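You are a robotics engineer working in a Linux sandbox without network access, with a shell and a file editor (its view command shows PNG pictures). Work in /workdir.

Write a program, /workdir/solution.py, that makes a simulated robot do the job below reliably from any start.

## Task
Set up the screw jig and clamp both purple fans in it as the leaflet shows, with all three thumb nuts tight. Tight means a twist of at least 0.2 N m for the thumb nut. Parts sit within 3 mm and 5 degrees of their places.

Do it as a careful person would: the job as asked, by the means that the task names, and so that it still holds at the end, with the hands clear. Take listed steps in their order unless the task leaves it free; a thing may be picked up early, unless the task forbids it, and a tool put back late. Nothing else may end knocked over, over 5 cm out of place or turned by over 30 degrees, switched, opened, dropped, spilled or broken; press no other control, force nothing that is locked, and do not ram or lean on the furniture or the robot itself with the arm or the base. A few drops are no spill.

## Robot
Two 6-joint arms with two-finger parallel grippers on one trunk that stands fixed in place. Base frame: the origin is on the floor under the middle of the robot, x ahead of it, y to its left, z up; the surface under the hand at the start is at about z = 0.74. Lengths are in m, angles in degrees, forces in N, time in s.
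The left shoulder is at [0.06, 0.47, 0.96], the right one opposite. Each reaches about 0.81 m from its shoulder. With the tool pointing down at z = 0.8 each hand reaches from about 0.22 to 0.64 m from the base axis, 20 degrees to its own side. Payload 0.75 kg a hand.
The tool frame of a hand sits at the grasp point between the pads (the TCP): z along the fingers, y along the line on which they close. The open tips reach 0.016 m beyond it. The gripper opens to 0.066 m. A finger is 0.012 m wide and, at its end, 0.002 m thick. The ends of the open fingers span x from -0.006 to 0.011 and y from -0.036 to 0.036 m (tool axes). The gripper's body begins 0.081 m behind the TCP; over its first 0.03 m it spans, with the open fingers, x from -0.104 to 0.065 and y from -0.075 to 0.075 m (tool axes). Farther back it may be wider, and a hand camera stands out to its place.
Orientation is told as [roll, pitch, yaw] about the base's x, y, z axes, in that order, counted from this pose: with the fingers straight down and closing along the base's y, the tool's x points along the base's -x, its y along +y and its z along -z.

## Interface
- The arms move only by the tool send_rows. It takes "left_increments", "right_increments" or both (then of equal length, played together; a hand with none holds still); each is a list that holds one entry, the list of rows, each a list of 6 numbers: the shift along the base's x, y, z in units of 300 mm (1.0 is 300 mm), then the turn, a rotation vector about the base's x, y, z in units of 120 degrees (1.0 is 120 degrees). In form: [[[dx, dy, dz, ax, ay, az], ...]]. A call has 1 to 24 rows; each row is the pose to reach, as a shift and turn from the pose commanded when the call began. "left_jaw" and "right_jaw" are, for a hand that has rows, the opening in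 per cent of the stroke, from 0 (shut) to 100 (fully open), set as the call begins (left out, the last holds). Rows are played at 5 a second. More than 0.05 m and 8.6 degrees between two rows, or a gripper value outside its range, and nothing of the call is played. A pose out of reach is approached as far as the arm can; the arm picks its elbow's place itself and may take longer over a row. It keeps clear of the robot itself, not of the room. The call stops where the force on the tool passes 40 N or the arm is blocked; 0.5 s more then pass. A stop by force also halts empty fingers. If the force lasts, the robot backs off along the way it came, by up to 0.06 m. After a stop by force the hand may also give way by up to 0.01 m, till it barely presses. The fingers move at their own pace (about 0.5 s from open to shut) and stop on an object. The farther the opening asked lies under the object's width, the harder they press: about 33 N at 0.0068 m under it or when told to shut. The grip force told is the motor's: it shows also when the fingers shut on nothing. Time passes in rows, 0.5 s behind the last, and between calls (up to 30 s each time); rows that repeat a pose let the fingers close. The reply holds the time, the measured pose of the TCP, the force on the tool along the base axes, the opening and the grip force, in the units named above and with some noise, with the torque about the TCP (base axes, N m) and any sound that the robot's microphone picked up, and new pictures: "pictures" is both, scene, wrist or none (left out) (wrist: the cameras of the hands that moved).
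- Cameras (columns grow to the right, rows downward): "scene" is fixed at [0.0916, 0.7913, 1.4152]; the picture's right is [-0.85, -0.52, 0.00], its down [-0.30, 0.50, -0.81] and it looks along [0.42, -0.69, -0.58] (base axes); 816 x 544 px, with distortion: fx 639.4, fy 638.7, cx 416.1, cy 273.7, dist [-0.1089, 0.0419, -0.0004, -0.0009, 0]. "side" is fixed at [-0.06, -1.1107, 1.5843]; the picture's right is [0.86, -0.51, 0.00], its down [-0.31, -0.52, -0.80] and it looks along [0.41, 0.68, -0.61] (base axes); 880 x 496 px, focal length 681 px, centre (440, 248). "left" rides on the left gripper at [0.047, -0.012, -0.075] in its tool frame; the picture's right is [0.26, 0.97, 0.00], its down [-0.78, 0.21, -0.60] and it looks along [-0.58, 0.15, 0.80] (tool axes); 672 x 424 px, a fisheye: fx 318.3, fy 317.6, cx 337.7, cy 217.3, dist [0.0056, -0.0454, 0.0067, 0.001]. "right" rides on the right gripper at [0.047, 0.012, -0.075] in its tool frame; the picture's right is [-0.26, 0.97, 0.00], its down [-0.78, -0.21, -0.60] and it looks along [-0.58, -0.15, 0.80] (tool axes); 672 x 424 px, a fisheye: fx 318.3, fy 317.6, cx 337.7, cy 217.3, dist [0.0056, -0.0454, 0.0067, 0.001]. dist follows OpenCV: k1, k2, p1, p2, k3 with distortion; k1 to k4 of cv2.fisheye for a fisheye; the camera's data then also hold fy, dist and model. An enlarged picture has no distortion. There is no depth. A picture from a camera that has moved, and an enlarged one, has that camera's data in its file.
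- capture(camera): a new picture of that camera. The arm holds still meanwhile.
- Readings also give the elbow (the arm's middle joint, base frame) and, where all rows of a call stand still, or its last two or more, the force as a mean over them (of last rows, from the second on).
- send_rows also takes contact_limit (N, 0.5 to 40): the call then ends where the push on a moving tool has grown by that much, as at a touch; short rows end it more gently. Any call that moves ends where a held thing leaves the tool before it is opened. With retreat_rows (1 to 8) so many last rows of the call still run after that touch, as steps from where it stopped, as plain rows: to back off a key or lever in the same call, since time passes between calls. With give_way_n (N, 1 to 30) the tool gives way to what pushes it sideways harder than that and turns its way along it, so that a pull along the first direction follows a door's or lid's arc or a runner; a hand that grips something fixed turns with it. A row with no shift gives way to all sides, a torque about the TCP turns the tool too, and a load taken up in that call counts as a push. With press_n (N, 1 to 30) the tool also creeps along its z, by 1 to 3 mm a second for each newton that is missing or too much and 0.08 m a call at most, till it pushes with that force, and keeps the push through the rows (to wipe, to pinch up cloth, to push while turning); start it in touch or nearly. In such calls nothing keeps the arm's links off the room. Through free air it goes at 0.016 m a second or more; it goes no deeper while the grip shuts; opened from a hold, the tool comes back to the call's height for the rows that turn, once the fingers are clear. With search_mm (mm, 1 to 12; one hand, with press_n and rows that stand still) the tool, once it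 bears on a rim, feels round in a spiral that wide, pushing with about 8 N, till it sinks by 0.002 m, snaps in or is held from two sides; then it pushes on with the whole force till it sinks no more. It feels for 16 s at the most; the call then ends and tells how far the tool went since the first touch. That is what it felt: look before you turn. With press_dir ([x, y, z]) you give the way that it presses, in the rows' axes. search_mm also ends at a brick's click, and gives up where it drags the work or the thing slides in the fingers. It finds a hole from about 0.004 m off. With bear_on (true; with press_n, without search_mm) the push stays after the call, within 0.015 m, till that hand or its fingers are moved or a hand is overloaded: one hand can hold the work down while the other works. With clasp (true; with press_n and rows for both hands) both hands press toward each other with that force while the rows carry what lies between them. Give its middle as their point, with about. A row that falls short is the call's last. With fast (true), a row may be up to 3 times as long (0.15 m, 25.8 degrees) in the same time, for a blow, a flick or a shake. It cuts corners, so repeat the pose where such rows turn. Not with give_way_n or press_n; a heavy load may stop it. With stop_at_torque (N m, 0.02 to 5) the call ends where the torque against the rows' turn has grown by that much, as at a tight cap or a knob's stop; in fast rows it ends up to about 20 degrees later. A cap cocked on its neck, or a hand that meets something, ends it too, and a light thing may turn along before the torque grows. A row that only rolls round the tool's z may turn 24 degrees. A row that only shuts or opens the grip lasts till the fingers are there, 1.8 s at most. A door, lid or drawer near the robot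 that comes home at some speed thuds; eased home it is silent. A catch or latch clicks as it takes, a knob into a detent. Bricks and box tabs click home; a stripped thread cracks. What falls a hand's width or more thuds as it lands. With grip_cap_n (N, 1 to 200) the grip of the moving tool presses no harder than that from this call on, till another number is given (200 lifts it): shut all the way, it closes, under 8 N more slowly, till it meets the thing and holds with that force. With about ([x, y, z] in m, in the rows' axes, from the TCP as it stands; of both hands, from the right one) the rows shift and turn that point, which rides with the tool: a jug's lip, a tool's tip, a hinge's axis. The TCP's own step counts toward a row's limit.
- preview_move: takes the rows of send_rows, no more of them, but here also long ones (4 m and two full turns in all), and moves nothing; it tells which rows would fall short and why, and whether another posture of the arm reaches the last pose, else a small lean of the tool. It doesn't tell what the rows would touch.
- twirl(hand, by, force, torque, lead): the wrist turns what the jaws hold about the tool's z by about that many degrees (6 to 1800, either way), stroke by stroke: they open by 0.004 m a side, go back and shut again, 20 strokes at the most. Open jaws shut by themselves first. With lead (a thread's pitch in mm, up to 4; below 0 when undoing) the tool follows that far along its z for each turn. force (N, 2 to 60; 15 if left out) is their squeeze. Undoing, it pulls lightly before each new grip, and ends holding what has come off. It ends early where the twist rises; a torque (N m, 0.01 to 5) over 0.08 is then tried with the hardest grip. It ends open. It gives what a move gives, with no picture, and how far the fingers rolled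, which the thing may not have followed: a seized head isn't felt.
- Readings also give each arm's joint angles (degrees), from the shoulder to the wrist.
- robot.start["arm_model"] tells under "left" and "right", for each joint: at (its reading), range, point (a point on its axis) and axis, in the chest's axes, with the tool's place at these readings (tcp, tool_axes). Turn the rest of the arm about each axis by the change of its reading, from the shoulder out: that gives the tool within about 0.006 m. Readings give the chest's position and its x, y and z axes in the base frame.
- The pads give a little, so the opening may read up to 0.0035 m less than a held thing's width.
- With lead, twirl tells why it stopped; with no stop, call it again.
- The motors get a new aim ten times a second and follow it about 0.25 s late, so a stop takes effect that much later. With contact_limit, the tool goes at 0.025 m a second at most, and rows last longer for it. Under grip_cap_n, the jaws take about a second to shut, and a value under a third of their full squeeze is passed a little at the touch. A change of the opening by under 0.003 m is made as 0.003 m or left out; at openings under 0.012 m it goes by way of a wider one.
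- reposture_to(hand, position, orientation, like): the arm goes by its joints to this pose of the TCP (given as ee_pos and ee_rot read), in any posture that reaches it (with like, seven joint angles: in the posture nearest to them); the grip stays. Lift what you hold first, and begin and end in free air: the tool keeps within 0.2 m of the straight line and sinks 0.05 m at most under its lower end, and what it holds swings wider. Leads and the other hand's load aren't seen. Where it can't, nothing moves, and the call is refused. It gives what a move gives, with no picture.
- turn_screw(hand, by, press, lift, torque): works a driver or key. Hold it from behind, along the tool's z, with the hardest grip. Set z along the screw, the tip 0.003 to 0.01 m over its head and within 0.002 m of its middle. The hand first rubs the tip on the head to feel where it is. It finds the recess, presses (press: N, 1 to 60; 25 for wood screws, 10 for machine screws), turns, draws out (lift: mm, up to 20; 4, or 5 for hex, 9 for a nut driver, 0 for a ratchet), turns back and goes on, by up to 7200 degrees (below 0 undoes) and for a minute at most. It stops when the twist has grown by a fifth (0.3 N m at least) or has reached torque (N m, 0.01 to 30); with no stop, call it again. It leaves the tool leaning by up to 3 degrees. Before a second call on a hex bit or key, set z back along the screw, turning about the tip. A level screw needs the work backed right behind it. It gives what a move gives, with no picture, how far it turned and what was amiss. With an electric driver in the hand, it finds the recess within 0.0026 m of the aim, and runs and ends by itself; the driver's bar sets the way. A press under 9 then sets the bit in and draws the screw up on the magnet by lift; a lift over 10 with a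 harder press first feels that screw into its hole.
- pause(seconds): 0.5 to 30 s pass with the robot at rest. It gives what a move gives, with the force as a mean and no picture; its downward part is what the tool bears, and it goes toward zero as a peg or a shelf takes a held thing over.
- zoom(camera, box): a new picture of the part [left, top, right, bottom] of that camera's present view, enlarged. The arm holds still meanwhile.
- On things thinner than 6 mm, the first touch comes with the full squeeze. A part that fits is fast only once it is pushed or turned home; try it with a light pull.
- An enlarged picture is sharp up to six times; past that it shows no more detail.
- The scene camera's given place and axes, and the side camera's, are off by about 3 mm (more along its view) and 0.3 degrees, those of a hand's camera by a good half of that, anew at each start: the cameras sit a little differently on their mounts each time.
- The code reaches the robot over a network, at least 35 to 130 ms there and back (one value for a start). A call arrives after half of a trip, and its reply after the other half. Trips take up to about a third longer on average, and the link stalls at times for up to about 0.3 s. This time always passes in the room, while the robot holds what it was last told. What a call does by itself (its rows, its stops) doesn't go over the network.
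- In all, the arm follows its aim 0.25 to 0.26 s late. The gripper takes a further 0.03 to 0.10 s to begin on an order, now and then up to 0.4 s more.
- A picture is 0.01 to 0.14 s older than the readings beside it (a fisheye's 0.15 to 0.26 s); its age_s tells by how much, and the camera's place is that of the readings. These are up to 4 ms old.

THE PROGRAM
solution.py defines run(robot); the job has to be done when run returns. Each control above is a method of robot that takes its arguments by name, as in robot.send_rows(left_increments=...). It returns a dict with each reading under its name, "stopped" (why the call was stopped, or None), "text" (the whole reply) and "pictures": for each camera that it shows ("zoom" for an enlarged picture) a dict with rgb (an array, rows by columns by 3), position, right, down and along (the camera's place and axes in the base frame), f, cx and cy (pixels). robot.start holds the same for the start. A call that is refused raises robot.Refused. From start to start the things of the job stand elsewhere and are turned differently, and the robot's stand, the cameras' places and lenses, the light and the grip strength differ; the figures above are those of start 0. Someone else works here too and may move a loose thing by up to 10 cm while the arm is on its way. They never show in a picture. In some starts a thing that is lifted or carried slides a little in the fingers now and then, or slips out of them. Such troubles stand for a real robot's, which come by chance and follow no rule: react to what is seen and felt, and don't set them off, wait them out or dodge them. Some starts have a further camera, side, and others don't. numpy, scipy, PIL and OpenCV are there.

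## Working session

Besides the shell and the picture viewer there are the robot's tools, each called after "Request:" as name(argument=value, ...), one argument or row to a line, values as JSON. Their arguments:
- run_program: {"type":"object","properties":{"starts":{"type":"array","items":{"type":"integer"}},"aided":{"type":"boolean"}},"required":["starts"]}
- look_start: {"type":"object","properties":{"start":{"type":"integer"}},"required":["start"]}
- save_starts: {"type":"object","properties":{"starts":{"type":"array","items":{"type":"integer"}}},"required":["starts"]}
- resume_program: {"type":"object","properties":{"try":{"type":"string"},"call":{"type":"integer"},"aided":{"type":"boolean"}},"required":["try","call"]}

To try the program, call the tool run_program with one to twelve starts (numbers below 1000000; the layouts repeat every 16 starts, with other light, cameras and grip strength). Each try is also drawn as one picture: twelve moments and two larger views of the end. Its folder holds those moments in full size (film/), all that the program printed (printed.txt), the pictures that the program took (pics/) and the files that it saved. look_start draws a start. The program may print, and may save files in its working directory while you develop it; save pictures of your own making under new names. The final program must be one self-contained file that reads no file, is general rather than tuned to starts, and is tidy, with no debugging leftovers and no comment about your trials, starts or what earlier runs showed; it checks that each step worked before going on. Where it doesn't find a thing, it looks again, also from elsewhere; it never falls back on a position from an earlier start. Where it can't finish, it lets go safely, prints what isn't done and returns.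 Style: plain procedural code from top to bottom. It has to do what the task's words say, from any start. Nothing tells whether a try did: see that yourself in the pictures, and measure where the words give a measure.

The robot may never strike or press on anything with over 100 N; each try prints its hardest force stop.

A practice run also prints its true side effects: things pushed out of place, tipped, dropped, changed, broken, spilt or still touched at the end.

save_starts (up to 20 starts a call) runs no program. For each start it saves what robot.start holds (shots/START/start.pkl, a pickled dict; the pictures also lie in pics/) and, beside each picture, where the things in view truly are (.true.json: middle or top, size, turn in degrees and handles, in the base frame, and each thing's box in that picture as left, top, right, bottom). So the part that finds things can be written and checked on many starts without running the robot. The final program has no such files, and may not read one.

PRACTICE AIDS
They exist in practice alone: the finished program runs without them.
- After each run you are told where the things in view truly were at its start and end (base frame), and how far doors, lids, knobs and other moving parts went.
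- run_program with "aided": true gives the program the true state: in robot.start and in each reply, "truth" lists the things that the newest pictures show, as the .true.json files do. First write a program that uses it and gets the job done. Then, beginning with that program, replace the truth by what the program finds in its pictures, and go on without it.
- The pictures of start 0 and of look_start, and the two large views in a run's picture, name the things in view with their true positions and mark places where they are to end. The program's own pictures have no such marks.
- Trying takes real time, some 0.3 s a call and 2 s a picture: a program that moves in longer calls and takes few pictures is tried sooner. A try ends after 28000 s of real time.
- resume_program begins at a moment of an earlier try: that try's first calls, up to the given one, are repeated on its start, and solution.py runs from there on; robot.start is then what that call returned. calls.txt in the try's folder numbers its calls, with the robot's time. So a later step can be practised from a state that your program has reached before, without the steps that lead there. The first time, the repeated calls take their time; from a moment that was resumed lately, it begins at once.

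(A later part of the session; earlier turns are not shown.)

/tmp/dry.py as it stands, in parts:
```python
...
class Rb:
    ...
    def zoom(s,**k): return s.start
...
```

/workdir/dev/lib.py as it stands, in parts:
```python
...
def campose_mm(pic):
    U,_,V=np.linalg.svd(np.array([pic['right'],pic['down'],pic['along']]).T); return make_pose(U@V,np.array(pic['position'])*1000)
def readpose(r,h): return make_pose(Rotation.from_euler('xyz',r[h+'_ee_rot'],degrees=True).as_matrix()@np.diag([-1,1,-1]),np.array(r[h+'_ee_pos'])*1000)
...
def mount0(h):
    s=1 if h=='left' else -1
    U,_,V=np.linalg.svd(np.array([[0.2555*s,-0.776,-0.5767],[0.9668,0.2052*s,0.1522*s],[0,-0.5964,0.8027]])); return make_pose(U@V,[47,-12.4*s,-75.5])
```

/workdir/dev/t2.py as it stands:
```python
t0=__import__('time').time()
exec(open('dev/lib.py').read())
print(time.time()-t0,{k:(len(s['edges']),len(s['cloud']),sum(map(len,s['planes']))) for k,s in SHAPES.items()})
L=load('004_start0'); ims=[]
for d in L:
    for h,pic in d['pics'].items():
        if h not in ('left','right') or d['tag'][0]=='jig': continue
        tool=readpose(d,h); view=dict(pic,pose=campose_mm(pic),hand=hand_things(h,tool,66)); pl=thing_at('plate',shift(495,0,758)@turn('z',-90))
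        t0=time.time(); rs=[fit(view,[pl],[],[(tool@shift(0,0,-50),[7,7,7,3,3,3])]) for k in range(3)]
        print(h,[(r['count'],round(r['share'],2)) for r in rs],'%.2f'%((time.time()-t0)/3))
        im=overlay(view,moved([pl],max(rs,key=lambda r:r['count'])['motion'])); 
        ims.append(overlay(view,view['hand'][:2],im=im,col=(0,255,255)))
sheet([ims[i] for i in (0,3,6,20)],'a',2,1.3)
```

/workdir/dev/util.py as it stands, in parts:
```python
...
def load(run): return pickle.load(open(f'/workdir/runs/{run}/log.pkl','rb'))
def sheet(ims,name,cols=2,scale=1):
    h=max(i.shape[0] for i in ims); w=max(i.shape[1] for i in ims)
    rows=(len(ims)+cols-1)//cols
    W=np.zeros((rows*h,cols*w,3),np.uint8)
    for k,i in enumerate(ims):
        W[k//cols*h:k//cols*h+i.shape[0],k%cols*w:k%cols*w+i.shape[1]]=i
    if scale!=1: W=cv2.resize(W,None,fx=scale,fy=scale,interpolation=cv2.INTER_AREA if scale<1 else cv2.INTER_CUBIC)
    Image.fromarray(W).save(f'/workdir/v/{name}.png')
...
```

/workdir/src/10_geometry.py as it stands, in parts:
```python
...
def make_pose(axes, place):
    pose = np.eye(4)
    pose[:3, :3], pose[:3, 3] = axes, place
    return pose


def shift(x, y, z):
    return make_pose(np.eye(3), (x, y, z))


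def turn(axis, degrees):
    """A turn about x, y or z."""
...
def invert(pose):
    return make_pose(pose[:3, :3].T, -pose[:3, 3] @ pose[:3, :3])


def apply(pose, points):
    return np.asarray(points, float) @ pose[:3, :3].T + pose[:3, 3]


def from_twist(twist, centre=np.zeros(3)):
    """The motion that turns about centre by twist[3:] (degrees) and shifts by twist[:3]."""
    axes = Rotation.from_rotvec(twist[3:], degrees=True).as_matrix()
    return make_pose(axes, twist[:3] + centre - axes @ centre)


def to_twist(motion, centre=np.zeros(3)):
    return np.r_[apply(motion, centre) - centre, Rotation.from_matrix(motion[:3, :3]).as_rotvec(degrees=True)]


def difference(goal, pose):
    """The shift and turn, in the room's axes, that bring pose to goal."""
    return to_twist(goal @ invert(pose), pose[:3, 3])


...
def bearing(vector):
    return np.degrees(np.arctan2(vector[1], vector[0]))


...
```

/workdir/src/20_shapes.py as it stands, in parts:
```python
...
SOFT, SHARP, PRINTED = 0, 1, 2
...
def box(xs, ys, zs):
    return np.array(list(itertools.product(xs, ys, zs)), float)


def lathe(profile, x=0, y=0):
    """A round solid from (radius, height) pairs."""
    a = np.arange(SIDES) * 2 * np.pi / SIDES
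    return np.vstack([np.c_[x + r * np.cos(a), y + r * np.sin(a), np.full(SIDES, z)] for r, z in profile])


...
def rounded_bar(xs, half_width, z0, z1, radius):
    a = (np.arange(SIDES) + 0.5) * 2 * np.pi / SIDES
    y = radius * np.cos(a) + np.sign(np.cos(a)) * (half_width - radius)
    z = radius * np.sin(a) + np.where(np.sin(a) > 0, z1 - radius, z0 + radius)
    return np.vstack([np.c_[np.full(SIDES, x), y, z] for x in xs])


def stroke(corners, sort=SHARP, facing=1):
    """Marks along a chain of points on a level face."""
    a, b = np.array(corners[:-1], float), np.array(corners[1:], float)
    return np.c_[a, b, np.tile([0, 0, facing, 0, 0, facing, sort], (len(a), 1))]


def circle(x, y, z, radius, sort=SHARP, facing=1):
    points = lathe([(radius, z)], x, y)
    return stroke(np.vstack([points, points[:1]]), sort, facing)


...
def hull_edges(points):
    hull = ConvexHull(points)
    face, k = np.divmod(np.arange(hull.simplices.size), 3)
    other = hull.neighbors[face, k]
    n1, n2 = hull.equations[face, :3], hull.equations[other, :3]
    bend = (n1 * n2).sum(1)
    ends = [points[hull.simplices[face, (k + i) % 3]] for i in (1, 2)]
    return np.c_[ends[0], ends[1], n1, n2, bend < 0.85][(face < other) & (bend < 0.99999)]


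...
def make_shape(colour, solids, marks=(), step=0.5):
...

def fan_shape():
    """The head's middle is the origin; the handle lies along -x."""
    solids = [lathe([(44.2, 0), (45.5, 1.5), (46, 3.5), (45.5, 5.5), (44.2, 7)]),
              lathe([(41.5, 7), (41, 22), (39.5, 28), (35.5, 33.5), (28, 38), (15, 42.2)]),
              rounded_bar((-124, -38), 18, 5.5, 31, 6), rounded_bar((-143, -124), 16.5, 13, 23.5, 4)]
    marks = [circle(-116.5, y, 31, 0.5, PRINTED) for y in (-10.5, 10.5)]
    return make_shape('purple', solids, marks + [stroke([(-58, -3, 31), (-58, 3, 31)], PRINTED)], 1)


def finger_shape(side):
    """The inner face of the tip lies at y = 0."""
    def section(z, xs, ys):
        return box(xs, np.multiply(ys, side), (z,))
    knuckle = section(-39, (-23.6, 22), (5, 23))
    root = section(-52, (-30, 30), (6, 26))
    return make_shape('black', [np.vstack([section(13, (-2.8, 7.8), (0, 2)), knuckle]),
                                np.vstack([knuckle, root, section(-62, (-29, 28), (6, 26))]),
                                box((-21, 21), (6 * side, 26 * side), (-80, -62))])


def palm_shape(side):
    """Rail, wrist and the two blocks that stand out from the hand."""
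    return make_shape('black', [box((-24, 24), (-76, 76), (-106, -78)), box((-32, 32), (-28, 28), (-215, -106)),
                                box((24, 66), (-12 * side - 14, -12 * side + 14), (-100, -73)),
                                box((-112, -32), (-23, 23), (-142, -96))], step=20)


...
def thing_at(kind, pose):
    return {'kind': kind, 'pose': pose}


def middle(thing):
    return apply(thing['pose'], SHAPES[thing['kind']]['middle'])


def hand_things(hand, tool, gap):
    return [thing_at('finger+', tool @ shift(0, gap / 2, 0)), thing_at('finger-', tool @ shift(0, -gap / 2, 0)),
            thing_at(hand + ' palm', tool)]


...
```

```bash
cd /workdir && python3 -c "
import sys; sys.path.insert(0,'dev')
from util import *
import glob
fs=sorted(glob.glob('runs/002_start0/pics/*zoom.png'))
ims=[np.array(Image.open(f).convert('RGB')) for f in fs]
print([i.shape for i in ims])
sheet(ims[:6],'a',3,0.7)
"
```

```text
[(542, 816, 3), (542, 816, 3), (542, 816, 3), (542, 816, 3), (542, 816, 3), (542, 816, 3), (542, 816, 3), (542, 816, 3), (672, 672, 3), (672, 672, 3)]
```

View /workdir/v/a.png

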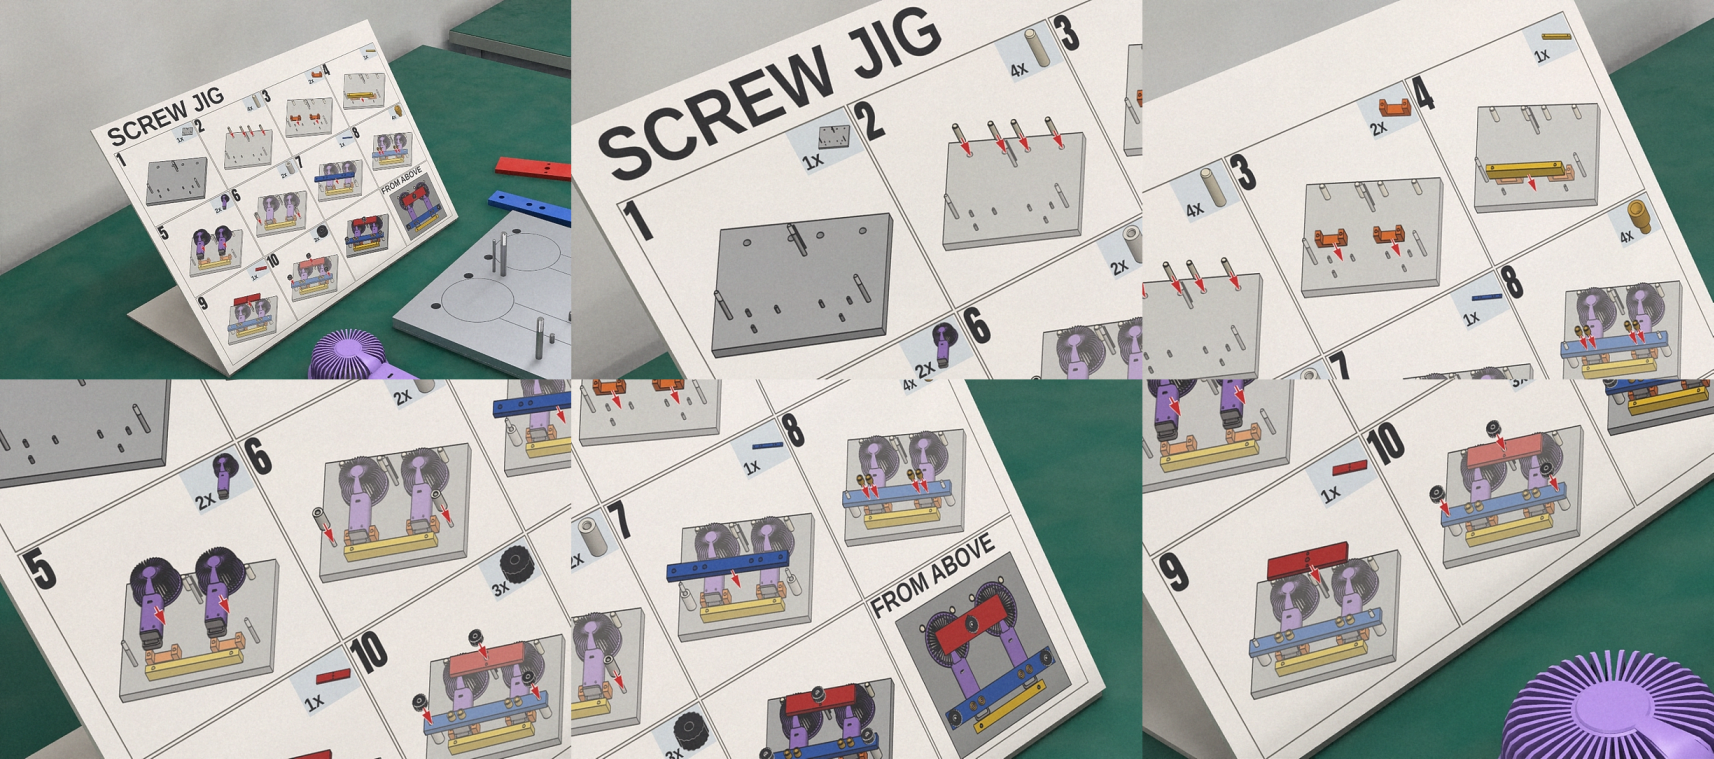

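```bash
cd /workdir && python3 - <<'E'
import re
s=open('src/20_shapes.py').read()
a=s.index('def fan_shape'); b=s.index('def palm_shape')
s=s[:a]+'''def fan_shape():
    """The head's middle is the origin; the handle lies along -x."""
    solids = [lathe([(44.5, 1.2), (45.8, 2.3), (46.3, 4), (45.8, 5.7), (44.5, 6.8)]),
              lathe([(42.4, 0), (41.5, 22), (40.5, 30), (38.5, 35), (31, 40), (15.2, 42.2)]),
              rounded_bar((-123.4, -38), 18, 6.1, 32.1, 6.2), rounded_bar((-143, -123.4), 16.6, 13, 23, 4)]
    marks = [circle(-116.7, y, 32.1, 0.5, PRINTED) for y in (-10.5, 10.5)]
    marks += [circle(0, 0, 42.2, 15.2), stroke([(-57.4, -3, 32.1), (-57.4, 3, 32.1)], PRINTED)]
    return make_shape('purple', solids, marks, 1)


def finger_shape(side):
    """The inner face of the tip lies at y = 0."""
    def section(z, xs, ys):
        return box(xs, np.multiply(ys, side), (z,))
    knuckle = section(-36.5, (-20, 19), (4.9, 24.3))
    root = section(-49.5, (-30, 30), (6, 26))
    return make_shape('black', [np.vstack([section(15.5, (-1.5, 8.35), (-0.24, 1.36)), knuckle]),
                                np.vstack([knuckle, root, section(-60, (-29, 28), (6, 26))]),
                                box((-21, 21), (6 * side, 26 * side), (-80, -60))])


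'''+s[b:]
s=s.replace('bend < 0.85]','bend < 0.8]')
open('src/20_shapes.py','w').write(s)
E
sed -i 's/hand=hand_things(h,tool,66))/hand=hand_things(h,tool,66)[:2])/' dev/t2.py && python3 dev/t2.py && python3 - <<'E'
exec(open('/workdir/dev/lib.py').read())
for h in ('left','right'):
    o=[]
    for k in range(16):
        st=pickle.load(open(f'/workdir/shots/{k}/start.pkl','rb')); p=st['pictures'][h]
        o.append(np.r_[difference(invert(readpose(st,h))@campose_mm(p),mount0(h)),p['f'],p['cx'],p['cy']])
    print(np.mean(o,0),np.std(o,0))
print(p['position'],p['right'],st['left_ee_pos'],st['left_ee_rot'],st['left_joint angles'])
E
```

```text
1.0202338695526123 {'plate': (24772, 2566, 346), 'leaflet': (964, 972, 6), 'rack': (1028, 356, 6), 'pin': (5760, 336, 50), 'saddle': (1248, 224, 18), 'tail stop': (1984, 300, 6), 'fan': (14347, 2318, 184), 'sleeve': (4416, 256, 18), 'bridge': (3216, 420, 6), 'bush': (3008, 216, 52), 'clamp bar': (2064, 292, 6), 'nut': (2944, 272, 36), 'finger+': (1576, 398, 23), 'finger-': (1576, 398, 23), 'left palm': (143, 1020, 24), 'right palm': (143, 1020, 24)}
right [(np.int64(299), np.float64(0.72)), (np.int64(310), np.float64(0.74)), (np.int64(300), np.float64(0.72))] 0.16
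left [(np.int64(476), np.float64(0.89)), (np.int64(476), np.float64(0.89)), (np.int64(476), np.float64(0.89))] 0.17
left [(np.int64(814), np.float64(0.96)), (np.int64(813), np.float64(0.96)), (np.int64(814), np.float64(0.96))] 0.14
left [(np.int64(755), np.float64(0.97)), (np.int64(754), np.float64(0.97)), (np.int64(758), np.float64(0.97))] 0.12
left [(np.int64(600), np.float64(0.96)), (np.int64(388), np.float64(0.62)), (np.int64(600), np.float64(0.96))] 0.11
left [(np.int64(254), np.float64(0.59)), (np.int64(390), np.float64(0.96)), (np.int64(390), np.float64(0.96))] 0.10
left [(np.int64(611), np.float64(0.97)), (np.int64(610), np.float64(0.97)), (np.int64(609), np.float64(0.97))] 0.15
left [(np.int64(846), np.float64(0.94)), (np.int64(846), np.float64(0.94)), (np.int64(847), np.float64(0.93))] 0.18
left [(np.int64(835), np.float64(0.96)), (np.int64(835), np.float64(0.96)), (np.int64(836), np.float64(0.96))] 0.19
left [(np.int64(741), np.float64(0.96)), (np.int64(741), np.float64(0.96)), (np.int64(742), np.float64(0.96))] 0.19
left [(np.int64(474), np.float64(0.96)), (np.int64(474), np.float64(0.96)), (np.int64(472), np.float64(0.96))] 0.16
left [(np.int64(686), np.float64(0.97)), (np.int64(687), np.float64(0.97)), (np.int64(686), np.float64(0.97))] 0.18
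left [(np.int64(728), np.float64(0.83)), (np.int64(727), np.float64(0.83)), (np.int64(728), np.float64(0.83))] 0.20
left [(np.int64(703), np.float64(0.89)), (np.int64(438), np.float64(0.57)), (np.int64(434), np.float64(0.57))] 0.19
left [(np.int64(650), np.float64(0.96)), (np.int64(649), np.float64(0.96)), (np.int64(649), np.float64(0.96))] 0.18
left [(np.int64(567), np.float64(0.96)), (np.int64(566), np.float64(0.96)), (np.int64(566), np.float64(0.96))] 0.17
left [(np.int64(702), np.float64(0.97)), (np.int64(703), np.float64(0.98)), (np.int64(703), np.float64(0.98))] 0.18
right [(np.int64(821), np.float64(0.98)), (np.int64(821), np.float64(0.98)), (np.int64(821), np.float64(0.98))] 0.20
right [(np.int64(790), np.float64(0.97)), (np.int64(790), np.float64(0.97)), (np.int64(790), np.float64(0.97))] 0.18
right [(np.int64(588), np.float64(0.96)), (np.int64(588), np.float64(0.96)), (np.int64(588), np.float64(0.96))] 0.16
right [(np.int64(432), np.float64(0.96)), (np.int64(433), np.float64(0.96)), (np.int64(433), np.float64(0.96))] 0.14
right [(np.int64(643), np.float64(0.98)), (np.int64(642), np.float64(0.98)), (np.int64(643), np.float64(0.98))] 0.19
right [(np.int64(895), np.float64(0.96)), (np.int64(895), np.float64(0.96)), (np.int64(895), np.float64(0.96))] 0.19
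right [(np.int64(858), np.float64(0.97)), (np.int64(858), np.float64(0.97)), (np.int64(858), np.float64(0.97))] 0.18
right [(np.int64(753), np.float64(0.97)), (np.int64(753), np.float64(0.97)), (np.int64(753), np.float64(0.97))] 0.17
right [(np.int64(493), np.float64(0.97)), (np.int64(493), np.float64(0.97)), (np.int64(493), np.float64(0.97))] 0.15
right [(np.int64(678), np.float64(0.9)), (np.int64(678), np.float64(0.9)), (np.int64(678), np.float64(0.9))] 0.18
right [(np.int64(668), np.float64(0.83)), (np.int64(670), np.float64(0.83)), (np.int64(669), np.float64(0.83))] 0.20
right [(np.int64(698), np.float64(0.9)), (np.int64(698), np.float64(0.9)), (np.int64(698), np.float64(0.89))] 0.19
right [(np.int64(663), np.float64(0.97)), (np.int64(663), np.float64(0.97)), (np.int64(663), np.float64(0.97))] 0.16
right [(np.int64(609), np.float64(0.97)), (np.int64(609), np.float64(0.97)), (np.int64(611), np.float64(0.97))] 0.12
right [(np.int64(701), np.float64(0.97)), (np.int64(701), np.float64(0.97)), (np.int64(702), np.float64(0.98))] 0.12
[  0.2   -0.14  -0.2   -0.01  -0.02  -0.02 318.3  337.7  217.3 ] [0.56 0.83 0.18 0.07 0.06 0.05 0.   0.   0.  ]
[  0.26   0.09   0.99   0.03  -0.03   0.04 318.3  337.7  217.3 ] [0.53 0.7  0.19 0.09 0.07 0.05 0.   0.   0.  ]
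[ 0.38 -0.4   1.13] [ 0.26  0.97 -0.01] [0.3501, 0.0516, 1.0033] [0.7, 0.4, -0.1] [55.3, 32.9, 0.0, 52.6, 0.0, 95.4, 55.1]
```

View /workdir/v/a.png

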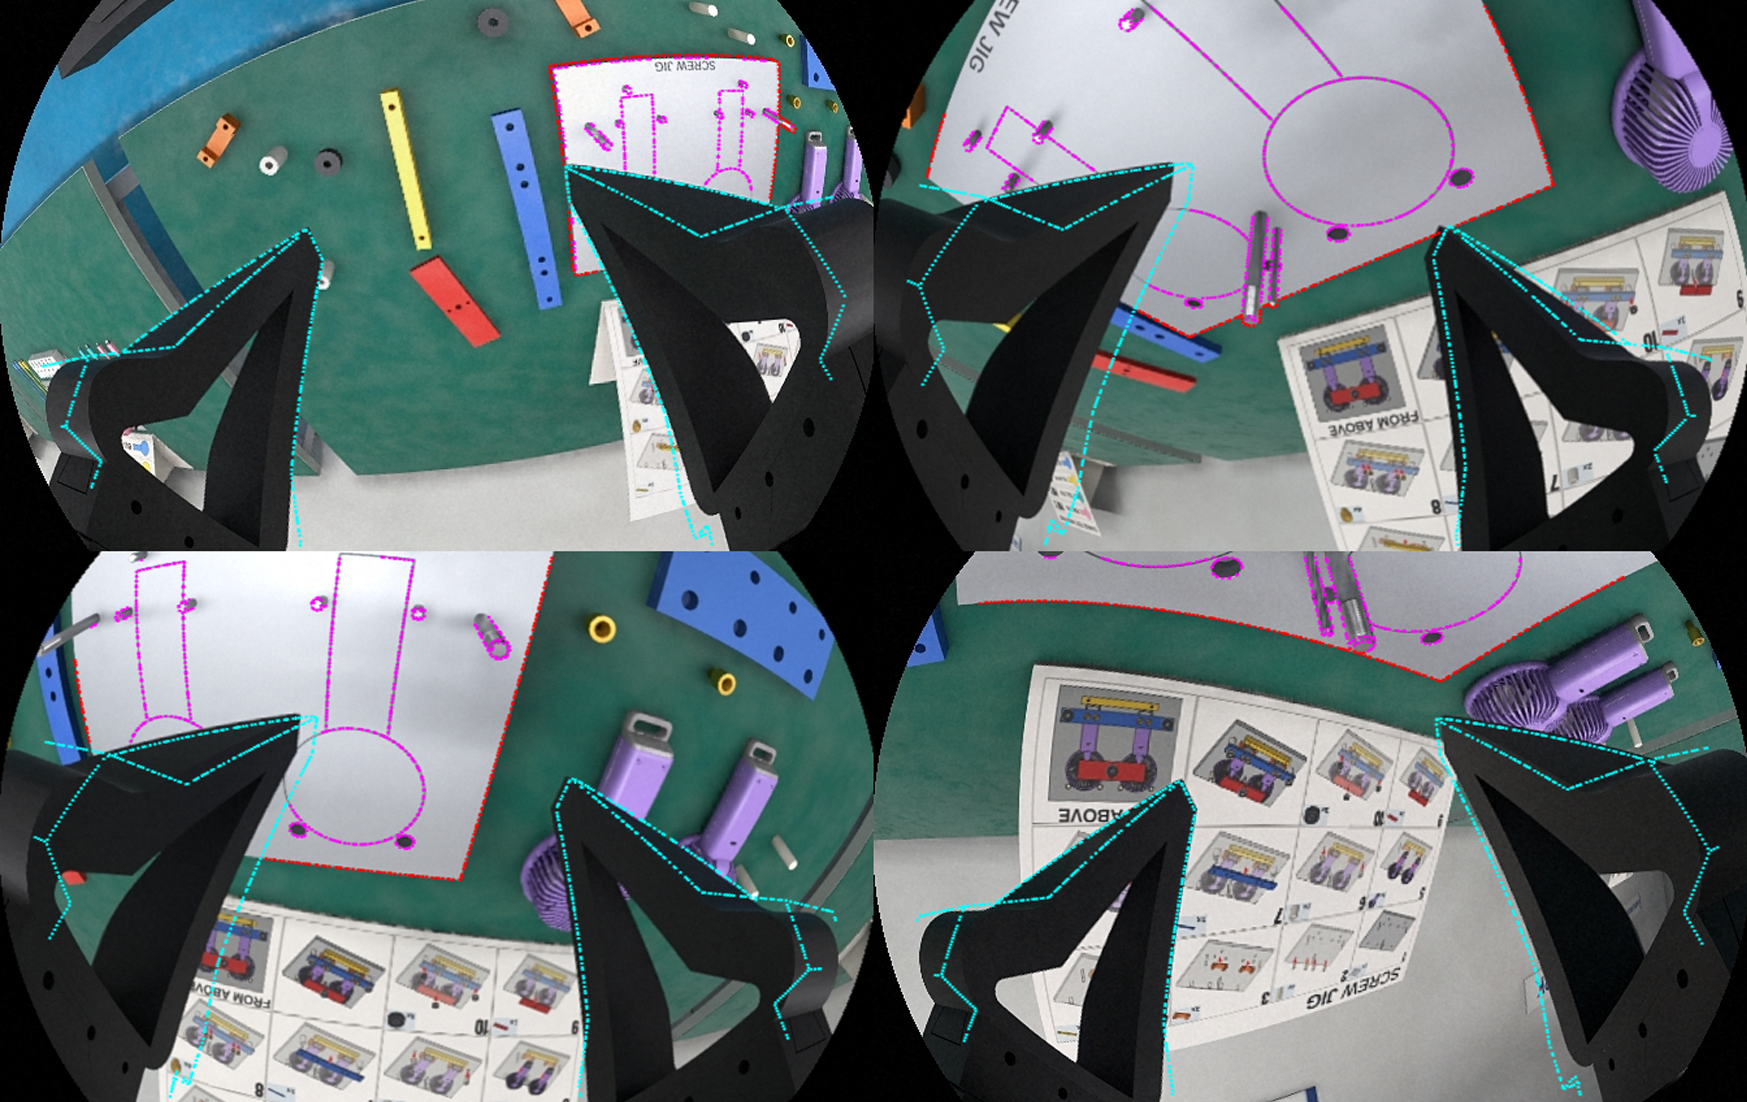

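```bash
cd /workdir && cat > src/40_arms.py <<'E'

# ---------------------------------------------------------------- the arms and their errors
# An arm's errors are a twist for each of its seven frames, a local twist of the tool, and the
# flex of each joint under the hand's weight. A Kalman filter learns them from the plate.

HANDS = ('left', 'right')
SIDE = {'left': 1, 'right': -1}
ARMS = {hand: {} for hand in HANDS}
JOINT_AXES = 'zyyxyx'
JOINT_COLUMNS = [6 * i + 3 + 'xyz'.index(axis) for i, axis in enumerate(JOINT_AXES)]
LIMITS = np.array([(-170, 170), (-95, 66), (-85, 85), (-168, 168), (-100, 120), (-168, 168)]).T
FLANGE = shift(200, 0, 0) @ turn('y', 90)
LINKS = [np.eye(4), shift(59.55, 0, 300), shift(300, 0, 0), np.eye(4), np.eye(4), FLANGE]
UPPER_ARM, FOREARM, ELBOW_SET = np.hypot(59.55, 300), 300, np.degrees(np.arctan2(59.55, 300))
DOWN = np.diag([-1.0, 1, -1, 1])
LOCAL, FLEX = slice(42, 48), slice(48, 54)
LOCAL_DOUBT = np.array([0.4, 0.4, 0.4, 0.08, 0.08, 0.08])


def shoulder_of(hand):
    return shift(60, 470 * SIDE[hand], 960)


def chain(base, links, joints):
    frames = [base]
    for axis, link, angle in zip(JOINT_AXES, links, joints):
        frames.append(frames[-1] @ turn(axis, angle) @ link)
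    return frames


def frame_rates(frames, point):
    """How a point on the tool shifts and turns with a twist of each frame."""
    axes = np.array([frame[:3, :3].T for frame in frames])
    levers = point - np.array([frame[:3, 3] for frame in frames])[:, None]
    return np.block([[axes, 0 * axes], [np.radians(np.cross(axes, levers)), axes]]).reshape(-1, 6).T


def joint_rates(frames, point):
    return frame_rates(frames, point)[:, JOINT_COLUMNS]


def read_frames(hand, joints):
    """The arm as its motors tell it."""
    return chain(shoulder_of(hand), LINKS, joints)


def joint_loads(hand, joints):
    frames = read_frames(hand, joints)
    return -joint_rates(frames, apply(frames[6], (0, 0, -100)))[2] / 5


def true_frames(hand, joints):
    arm = ARMS[hand]
    return chain(arm['base'], arm['links'], joints + arm['errors'][FLEX] * joint_loads(hand, joints))


def set_errors(hand, errors):
    twists = [from_twist(twist) for twist in errors[:48].reshape(8, 6)]
    links = [link @ twist for link, twist in zip(LINKS, twists[1:])]
    links[5] = links[5] @ twists[7]
    ARMS[hand].update(errors=errors, base=shoulder_of(hand) @ twists[0], links=links)


def forget_errors(hand):
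    doubts = np.r_[20, 20, 4, 0.3, 0.3, 0, np.tile([1, 1, 1, 0.15, 0.15, 0.15], 5), 1.5, 1.5, 1.5, 0.3, 0.3, 0.3,
                   LOCAL_DOUBT, 0, 0.5, 0.5, 0.5, 0.5, 0]
    doubts[JOINT_COLUMNS] = 2.5
    ARMS[hand]['doubt'] = np.diag(doubts ** 2)
    set_errors(hand, np.zeros(54))


def error_rates(hand, joints, point):
    frames = true_frames(hand, joints)
    rates = frame_rates(frames + frames[6:], point)
    return np.c_[rates, rates[:, JOINT_COLUMNS] * joint_loads(hand, joints)]


def fade_local_error(hand, travel):
    """What was learnt at one posture counts for less after the joints have travelled."""
    arm, keep = ARMS[hand], np.ones(54)
    keep[LOCAL] = np.exp(-travel / 30)
    arm['doubt'] = arm['doubt'] * np.outer(keep, keep)
    arm['doubt'][LOCAL, LOCAL] += np.diag((1 - keep[LOCAL] ** 2) * LOCAL_DOUBT ** 2)
    set_errors(hand, arm['errors'] * keep)


def learn_errors(hand, joints, tool, point, covariance):
    """Takes in a measured pose of the tool; the covariance is that of its twist about the point."""
    arm = ARMS[hand]
    before, doubt = arm['errors'], arm['doubt']
    for _ in range(4):
        rates = error_rates(hand, joints, point)
        miss = to_twist(tool @ invert(true_frames(hand, joints)[6]), point)
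        gain = doubt @ rates.T @ np.linalg.inv(rates @ doubt @ rates.T + covariance)
        set_errors(hand, before + gain @ (miss + rates @ (arm['errors'] - before)))
    doubt = doubt - gain @ rates @ doubt
    arm['doubt'] = (doubt + doubt.T) / 2


def ideal_joints(tool):
    """The joints of an arm without errors for a pose counted from its shoulder, and the wrist's distance."""
    wrist = tool[:3, 3] - 200 * tool[:3, 2]
    reach = norm(wrist)
    bend = np.arccos(np.clip((reach ** 2 - UPPER_ARM ** 2 - FOREARM ** 2) / (2 * UPPER_ARM * FOREARM), -1, 1))
    lean = np.arctan2(norm(wrist[:2]), wrist[2]) - np.arctan2(FOREARM * np.sin(bend), UPPER_ARM + FOREARM * np.cos(bend))
    joints = [bearing(wrist), np.degrees(lean) - ELBOW_SET, np.degrees(bend) + ELBOW_SET - 90]
    rest = (turn('z', joints[0]) @ turn('y', joints[1] + joints[2]))[:3, :3].T @ tool[:3, :3] @ FLANGE[:3, :3].T
    wrist_joints = np.arctan2([rest[1, 0], norm(rest[0, 1:]), rest[0, 1]], [-rest[2, 0], rest[0, 0], rest[0, 2]])
    return np.r_[joints, np.degrees(wrist_joints)], reach


def rough_joints(hand, tool):
    arm = ARMS[hand]
    joints, reach = ideal_joints(invert(arm['base']) @ tool)
    joints[1:] -= arm['errors'][JOINT_COLUMNS[1:]]
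    return joints, reach


def joints_for(hand, tool):
    """The readings at which the tool truly has this pose."""
    joints = rough_joints(hand, tool)[0]
    for _ in range(3):
        frames = true_frames(hand, joints)
        rates = joint_rates(frames, frames[6][:3, 3])
        joints = joints + np.linalg.solve(rates.T @ rates + 0.002 * np.eye(6), rates.T @ difference(tool, frames[6]))
    return joints


def read_pose(hand, reply):
    axes = Rotation.from_euler('xyz', reply[hand + '_ee_rot'], degrees=True).as_matrix()
    return make_pose(axes, np.multiply(reply[hand + '_ee_pos'], 1000)) @ DOWN


def read_joints(hand, reply):
    """The joint angles, refined by the readings of the tool and the elbow."""
    told, side = reply[hand + '_joint angles'], -SIDE[hand]
    joints = np.array([side * told[0], told[1], told[3] - 90, side * told[4], told[5], side * told[6]])
    frames = read_frames(hand, joints)
    elbow = frames[2][:3, 3]
    rates = np.vstack([joint_rates(frames, frames[6][:3, 3]), joint_rates(frames, elbow)[:3] * [1, 1, 0, 0, 0, 0], np.eye(6)])
    misses = np.r_[difference(read_pose(hand, reply), frames[6]), np.multiply(reply[hand + '_elbow'], 1000) - elbow, np.zeros(6)]
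    weights = 1 / np.repeat([0.1, 0.04, 0.1, 0.04, 0.04], 3)
    return joints + np.linalg.lstsq(rates * weights[:, None], misses * weights, rcond=None)[0]
E
cat > dev/t5.py <<'E'
exec(open('/workdir/dev/lib.py').read())
OBS={}
for run in ('004_start0','004_start16'):
  L=load(run)
  for h in HANDS:
    st=L[0]; v=dict(st['pics'][h],pose=mount0(h),hand=[]); t=hand_things(h,np.eye(4),66)[:2]
    r=fit(v,t,[],[(mount0(h),[2,2,2,.03,.03,.03])]); mount=invert(r['motion'])@mount0(h); print(h,r['share'],mount[:3,3])
    obs=[]
    for d in L[1:]:
        if h not in d['pics'] or d['tag'][0]=='jig': continue
        q=read_joints(h,d); tool=read_frames(h,q)[6]
        view=dict(d['pics'][h],pose=tool@mount,hand=hand_things(h,tool,66)[:2]); pl=thing_at('plate',shift(495,0,758)@turn('z',-90))
        r=max([fit(view,[pl],[],[(tool@shift(0,0,-50),[7,7,7,3,3,3])]) for k in range(3)],key=lambda r:r['count'])
        if r['share']>0.8: obs.append((q,invert(r['motion'])@tool,middle(pl),r['covariance']))
    OBS[run,h]=obs
pickle.dump(OBS,open('dev/t5.pkl','wb'))
E
python3 dev/t5.py; cat > dev/t6.py <<'E'
exec(open('/workdir/dev/lib.py').read())
OBS=pickle.load(open('dev/t5.pkl','rb'))
for (run,h),obs in OBS.items():
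    forget_errors(h); last=obs[0][0]; print(run,h); res=[]
    for q,tool,pt,cov in obs:
        fade_local_error(h,norm(q-last)); last=q
        res.append(difference(tool,true_frames(h,q)[6]))
        learn_errors(h,q,tool,pt,9*cov+np.diag([.05]*3+[.01]*3)**2)
    res=np.array(res); print(res[:7]); print('rms later',np.sqrt((res[6:]**2).mean(0)))
    e=ARMS[h]['errors']; print(e[JOINT_COLUMNS],e[FLEX]); print(e[:42].reshape(7,6))
    print(difference(tool,true_frames(h,joints_for(h,tool))[6]), joints_for(h,tool)-q)
E
python3 dev/t6.py
```

```text
left 0.5053571428571428 [ 46.54  -9.9  -72.41]
right 0.5532994923857868 [ 47.53  12.14 -74.35]
left 0.5118243243243243 [ 46.64 -12.34 -76.13]
right 0.5209380234505863 [ 47.31  13.98 -76.56]
004_start0 left
[[-2.   -6.8  -1.92  2.05 -4.76 -3.69]
 [ 0.62 -0.25  0.    0.11 -0.36 -0.26]
 [ 0.36  0.54  0.23  0.08 -0.04  0.03]
 [-0.06  0.56 -0.2   0.04  0.05  0.03]
 [ 0.66 -1.16  0.09  0.12  0.15 -0.33]
 [ 0.64 -1.98  0.6  -0.19  0.11 -0.13]
 [ 1.13 -0.59 -0.28  0.07 -0.02 -0.18]]
rms later [0.71 0.58 0.56 0.11 0.12 0.1 ]
[-1.46  0.61 -0.44  4.62 -1.94  2.14] [ 0.   -0.02  0.13  0.12 -0.13  0.  ]
[[-6.07 -3.52  2.48  0.14 -0.06 -1.46]
 [-0.32 -0.15  0.21  0.06  0.61 -0.  ]
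 [-0.1  -0.16 -0.92 -0.02 -0.44  0.01]
 [ 0.11 -0.17 -0.12  4.62 -0.01  0.04]
 [ 0.1  -0.39  0.02  0.01 -1.94  0.02]
 [-0.1  -0.31 -0.21  2.14 -0.01 -0.02]
 [ 0.17  0.31 -0.22 -0.13 -0.02  0.03]]
[ 0. -0. -0.  0.  0. -0.] [-0.02 -0.09  0.18  0.01 -0.16 -0.01]
004_start0 right
[[-2.35  5.41 -0.35 -0.09 -2.77  0.96]
 [-0.22 -0.21 -0.28  0.11 -0.14 -0.02]
 [-1.04 -1.02 -0.92 -0.42  0.41 -0.15]
 [ 0.48  1.21  1.77  0.11 -0.18  0.02]
 [-0.81  0.35 -0.57 -0.13 -0.11 -0.05]
 [ 0.52 -0.67 -0.06 -0.12  0.24 -0.04]
 [ 0.58  0.18  0.66 -0.05  0.21 -0.19]]
rms later [0.58 0.46 1.03 0.1  0.11 0.08]
[ 0.74  0.48 -1.55 -2.04 -1.31  0.14] [ 0.   -0.1   0.89 -0.04  0.09  0.  ]
[[-6.02 -0.08 -1.62 -0.12 -0.15  0.74]
 [-0.12  0.07 -0.14 -0.01  0.48  0.  ]
 [-0.24  0.07 -0.32  0.02 -1.55  0.02]
 [-0.39  0.08  0.23 -2.04  0.02 -0.02]
 [-0.34  0.14  0.26 -0.01 -1.31  0.04]
 [-0.07  0.16  0.61  0.14 -0.   -0.01]
 [-0.07  0.3  -0.11 -0.03 -0.11 -0.01]]
[ 0.  0. -0. -0.  0.  0.] [-0.01 -0.12  0.29  0.08 -0.27 -0.1 ]
004_start16 left
[[-0.98 -8.18 -2.17  1.91 -4.71 -3.87]
 [-0.6   1.08  0.14  0.12 -0.35  0.05]
 [-0.44  0.03  0.08 -0.05  0.1  -0.07]
 [ 0.04 -0.11  0.11  0.05 -0.01  0.03]
 [ 0.1  -0.24  0.47  0.09  0.08  0.03]
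 [ 0.47 -0.2   0.67 -0.06  0.16  0.01]
 [ 0.79  0.05 -0.1   0.06  0.15 -0.05]]
rms later [0.47 0.21 0.43 0.08 0.1  0.05]
[-1.43  0.56 -0.43  4.58 -1.8   1.92] [ 0.   -0.05  0.02  0.05 -0.09  0.  ]
[[-7.71 -3.25  0.77  0.21 -0.   -1.43]
 [ 0.13 -0.04  0.05 -0.01  0.56 -0.01]
 [ 0.   -0.04 -0.13  0.03 -0.43  0.02]
 [ 0.17 -0.04  0.02  4.58  0.    0.02]
 [ 0.18 -0.08  0.08  0.02 -1.8  -0.  ]
 [-0.17 -0.08  0.27  1.92 -0.01 -0.02]
 [ 0.04 -0.03 -0.39 -0.13 -0.05  0.03]]
[ 0. -0. -0.  0.  0. -0.] [-0.04 -0.07  0.15  0.06 -0.15 -0.08]
004_start16 right
[[-2.42  5.28 -0.51 -0.17 -2.63  0.9 ]
 [-0.49 -0.27  0.02  0.09 -0.1   0.02]
 [-0.38  0.15  0.17 -0.06  0.06 -0.07]
 [ 0.18  0.57  0.27 -0.13  0.25  0.  ]
 [-0.08  0.36 -1.65  0.14 -0.14  0.26]
 [-0.42  0.53  0.58 -0.04  0.17 -0.11]
 [-0.3  -0.27  0.94 -0.22 -0.09 -0.09]]
rms later [0.57 0.45 0.55 0.09 0.13 0.11]
[ 0.73  0.61 -0.76 -2.18 -1.25  0.13] [ 0.   -0.04 -0.08  0.06  0.12  0.  ]
[[-6.71  0.24 -1.32  0.08 -0.08  0.73]
 [-0.53  0.05 -0.09  0.02  0.61  0.  ]
 [-0.07  0.06 -0.64  0.01 -0.76  0.02]
 [ 0.02  0.05 -0.   -2.18 -0.    0.01]
 [-0.01  0.05  0.05 -0.01 -1.25  0.01]
 [-0.26  0.06  0.11  0.13 -0.   -0.02]
 [-0.01  0.37 -0.58 -0.07  0.06  0.  ]]
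[ 0.  0. -0. -0.  0.  0.] [ 0.02 -0.14  0.28 -0.01 -0.24 -0.03]
```

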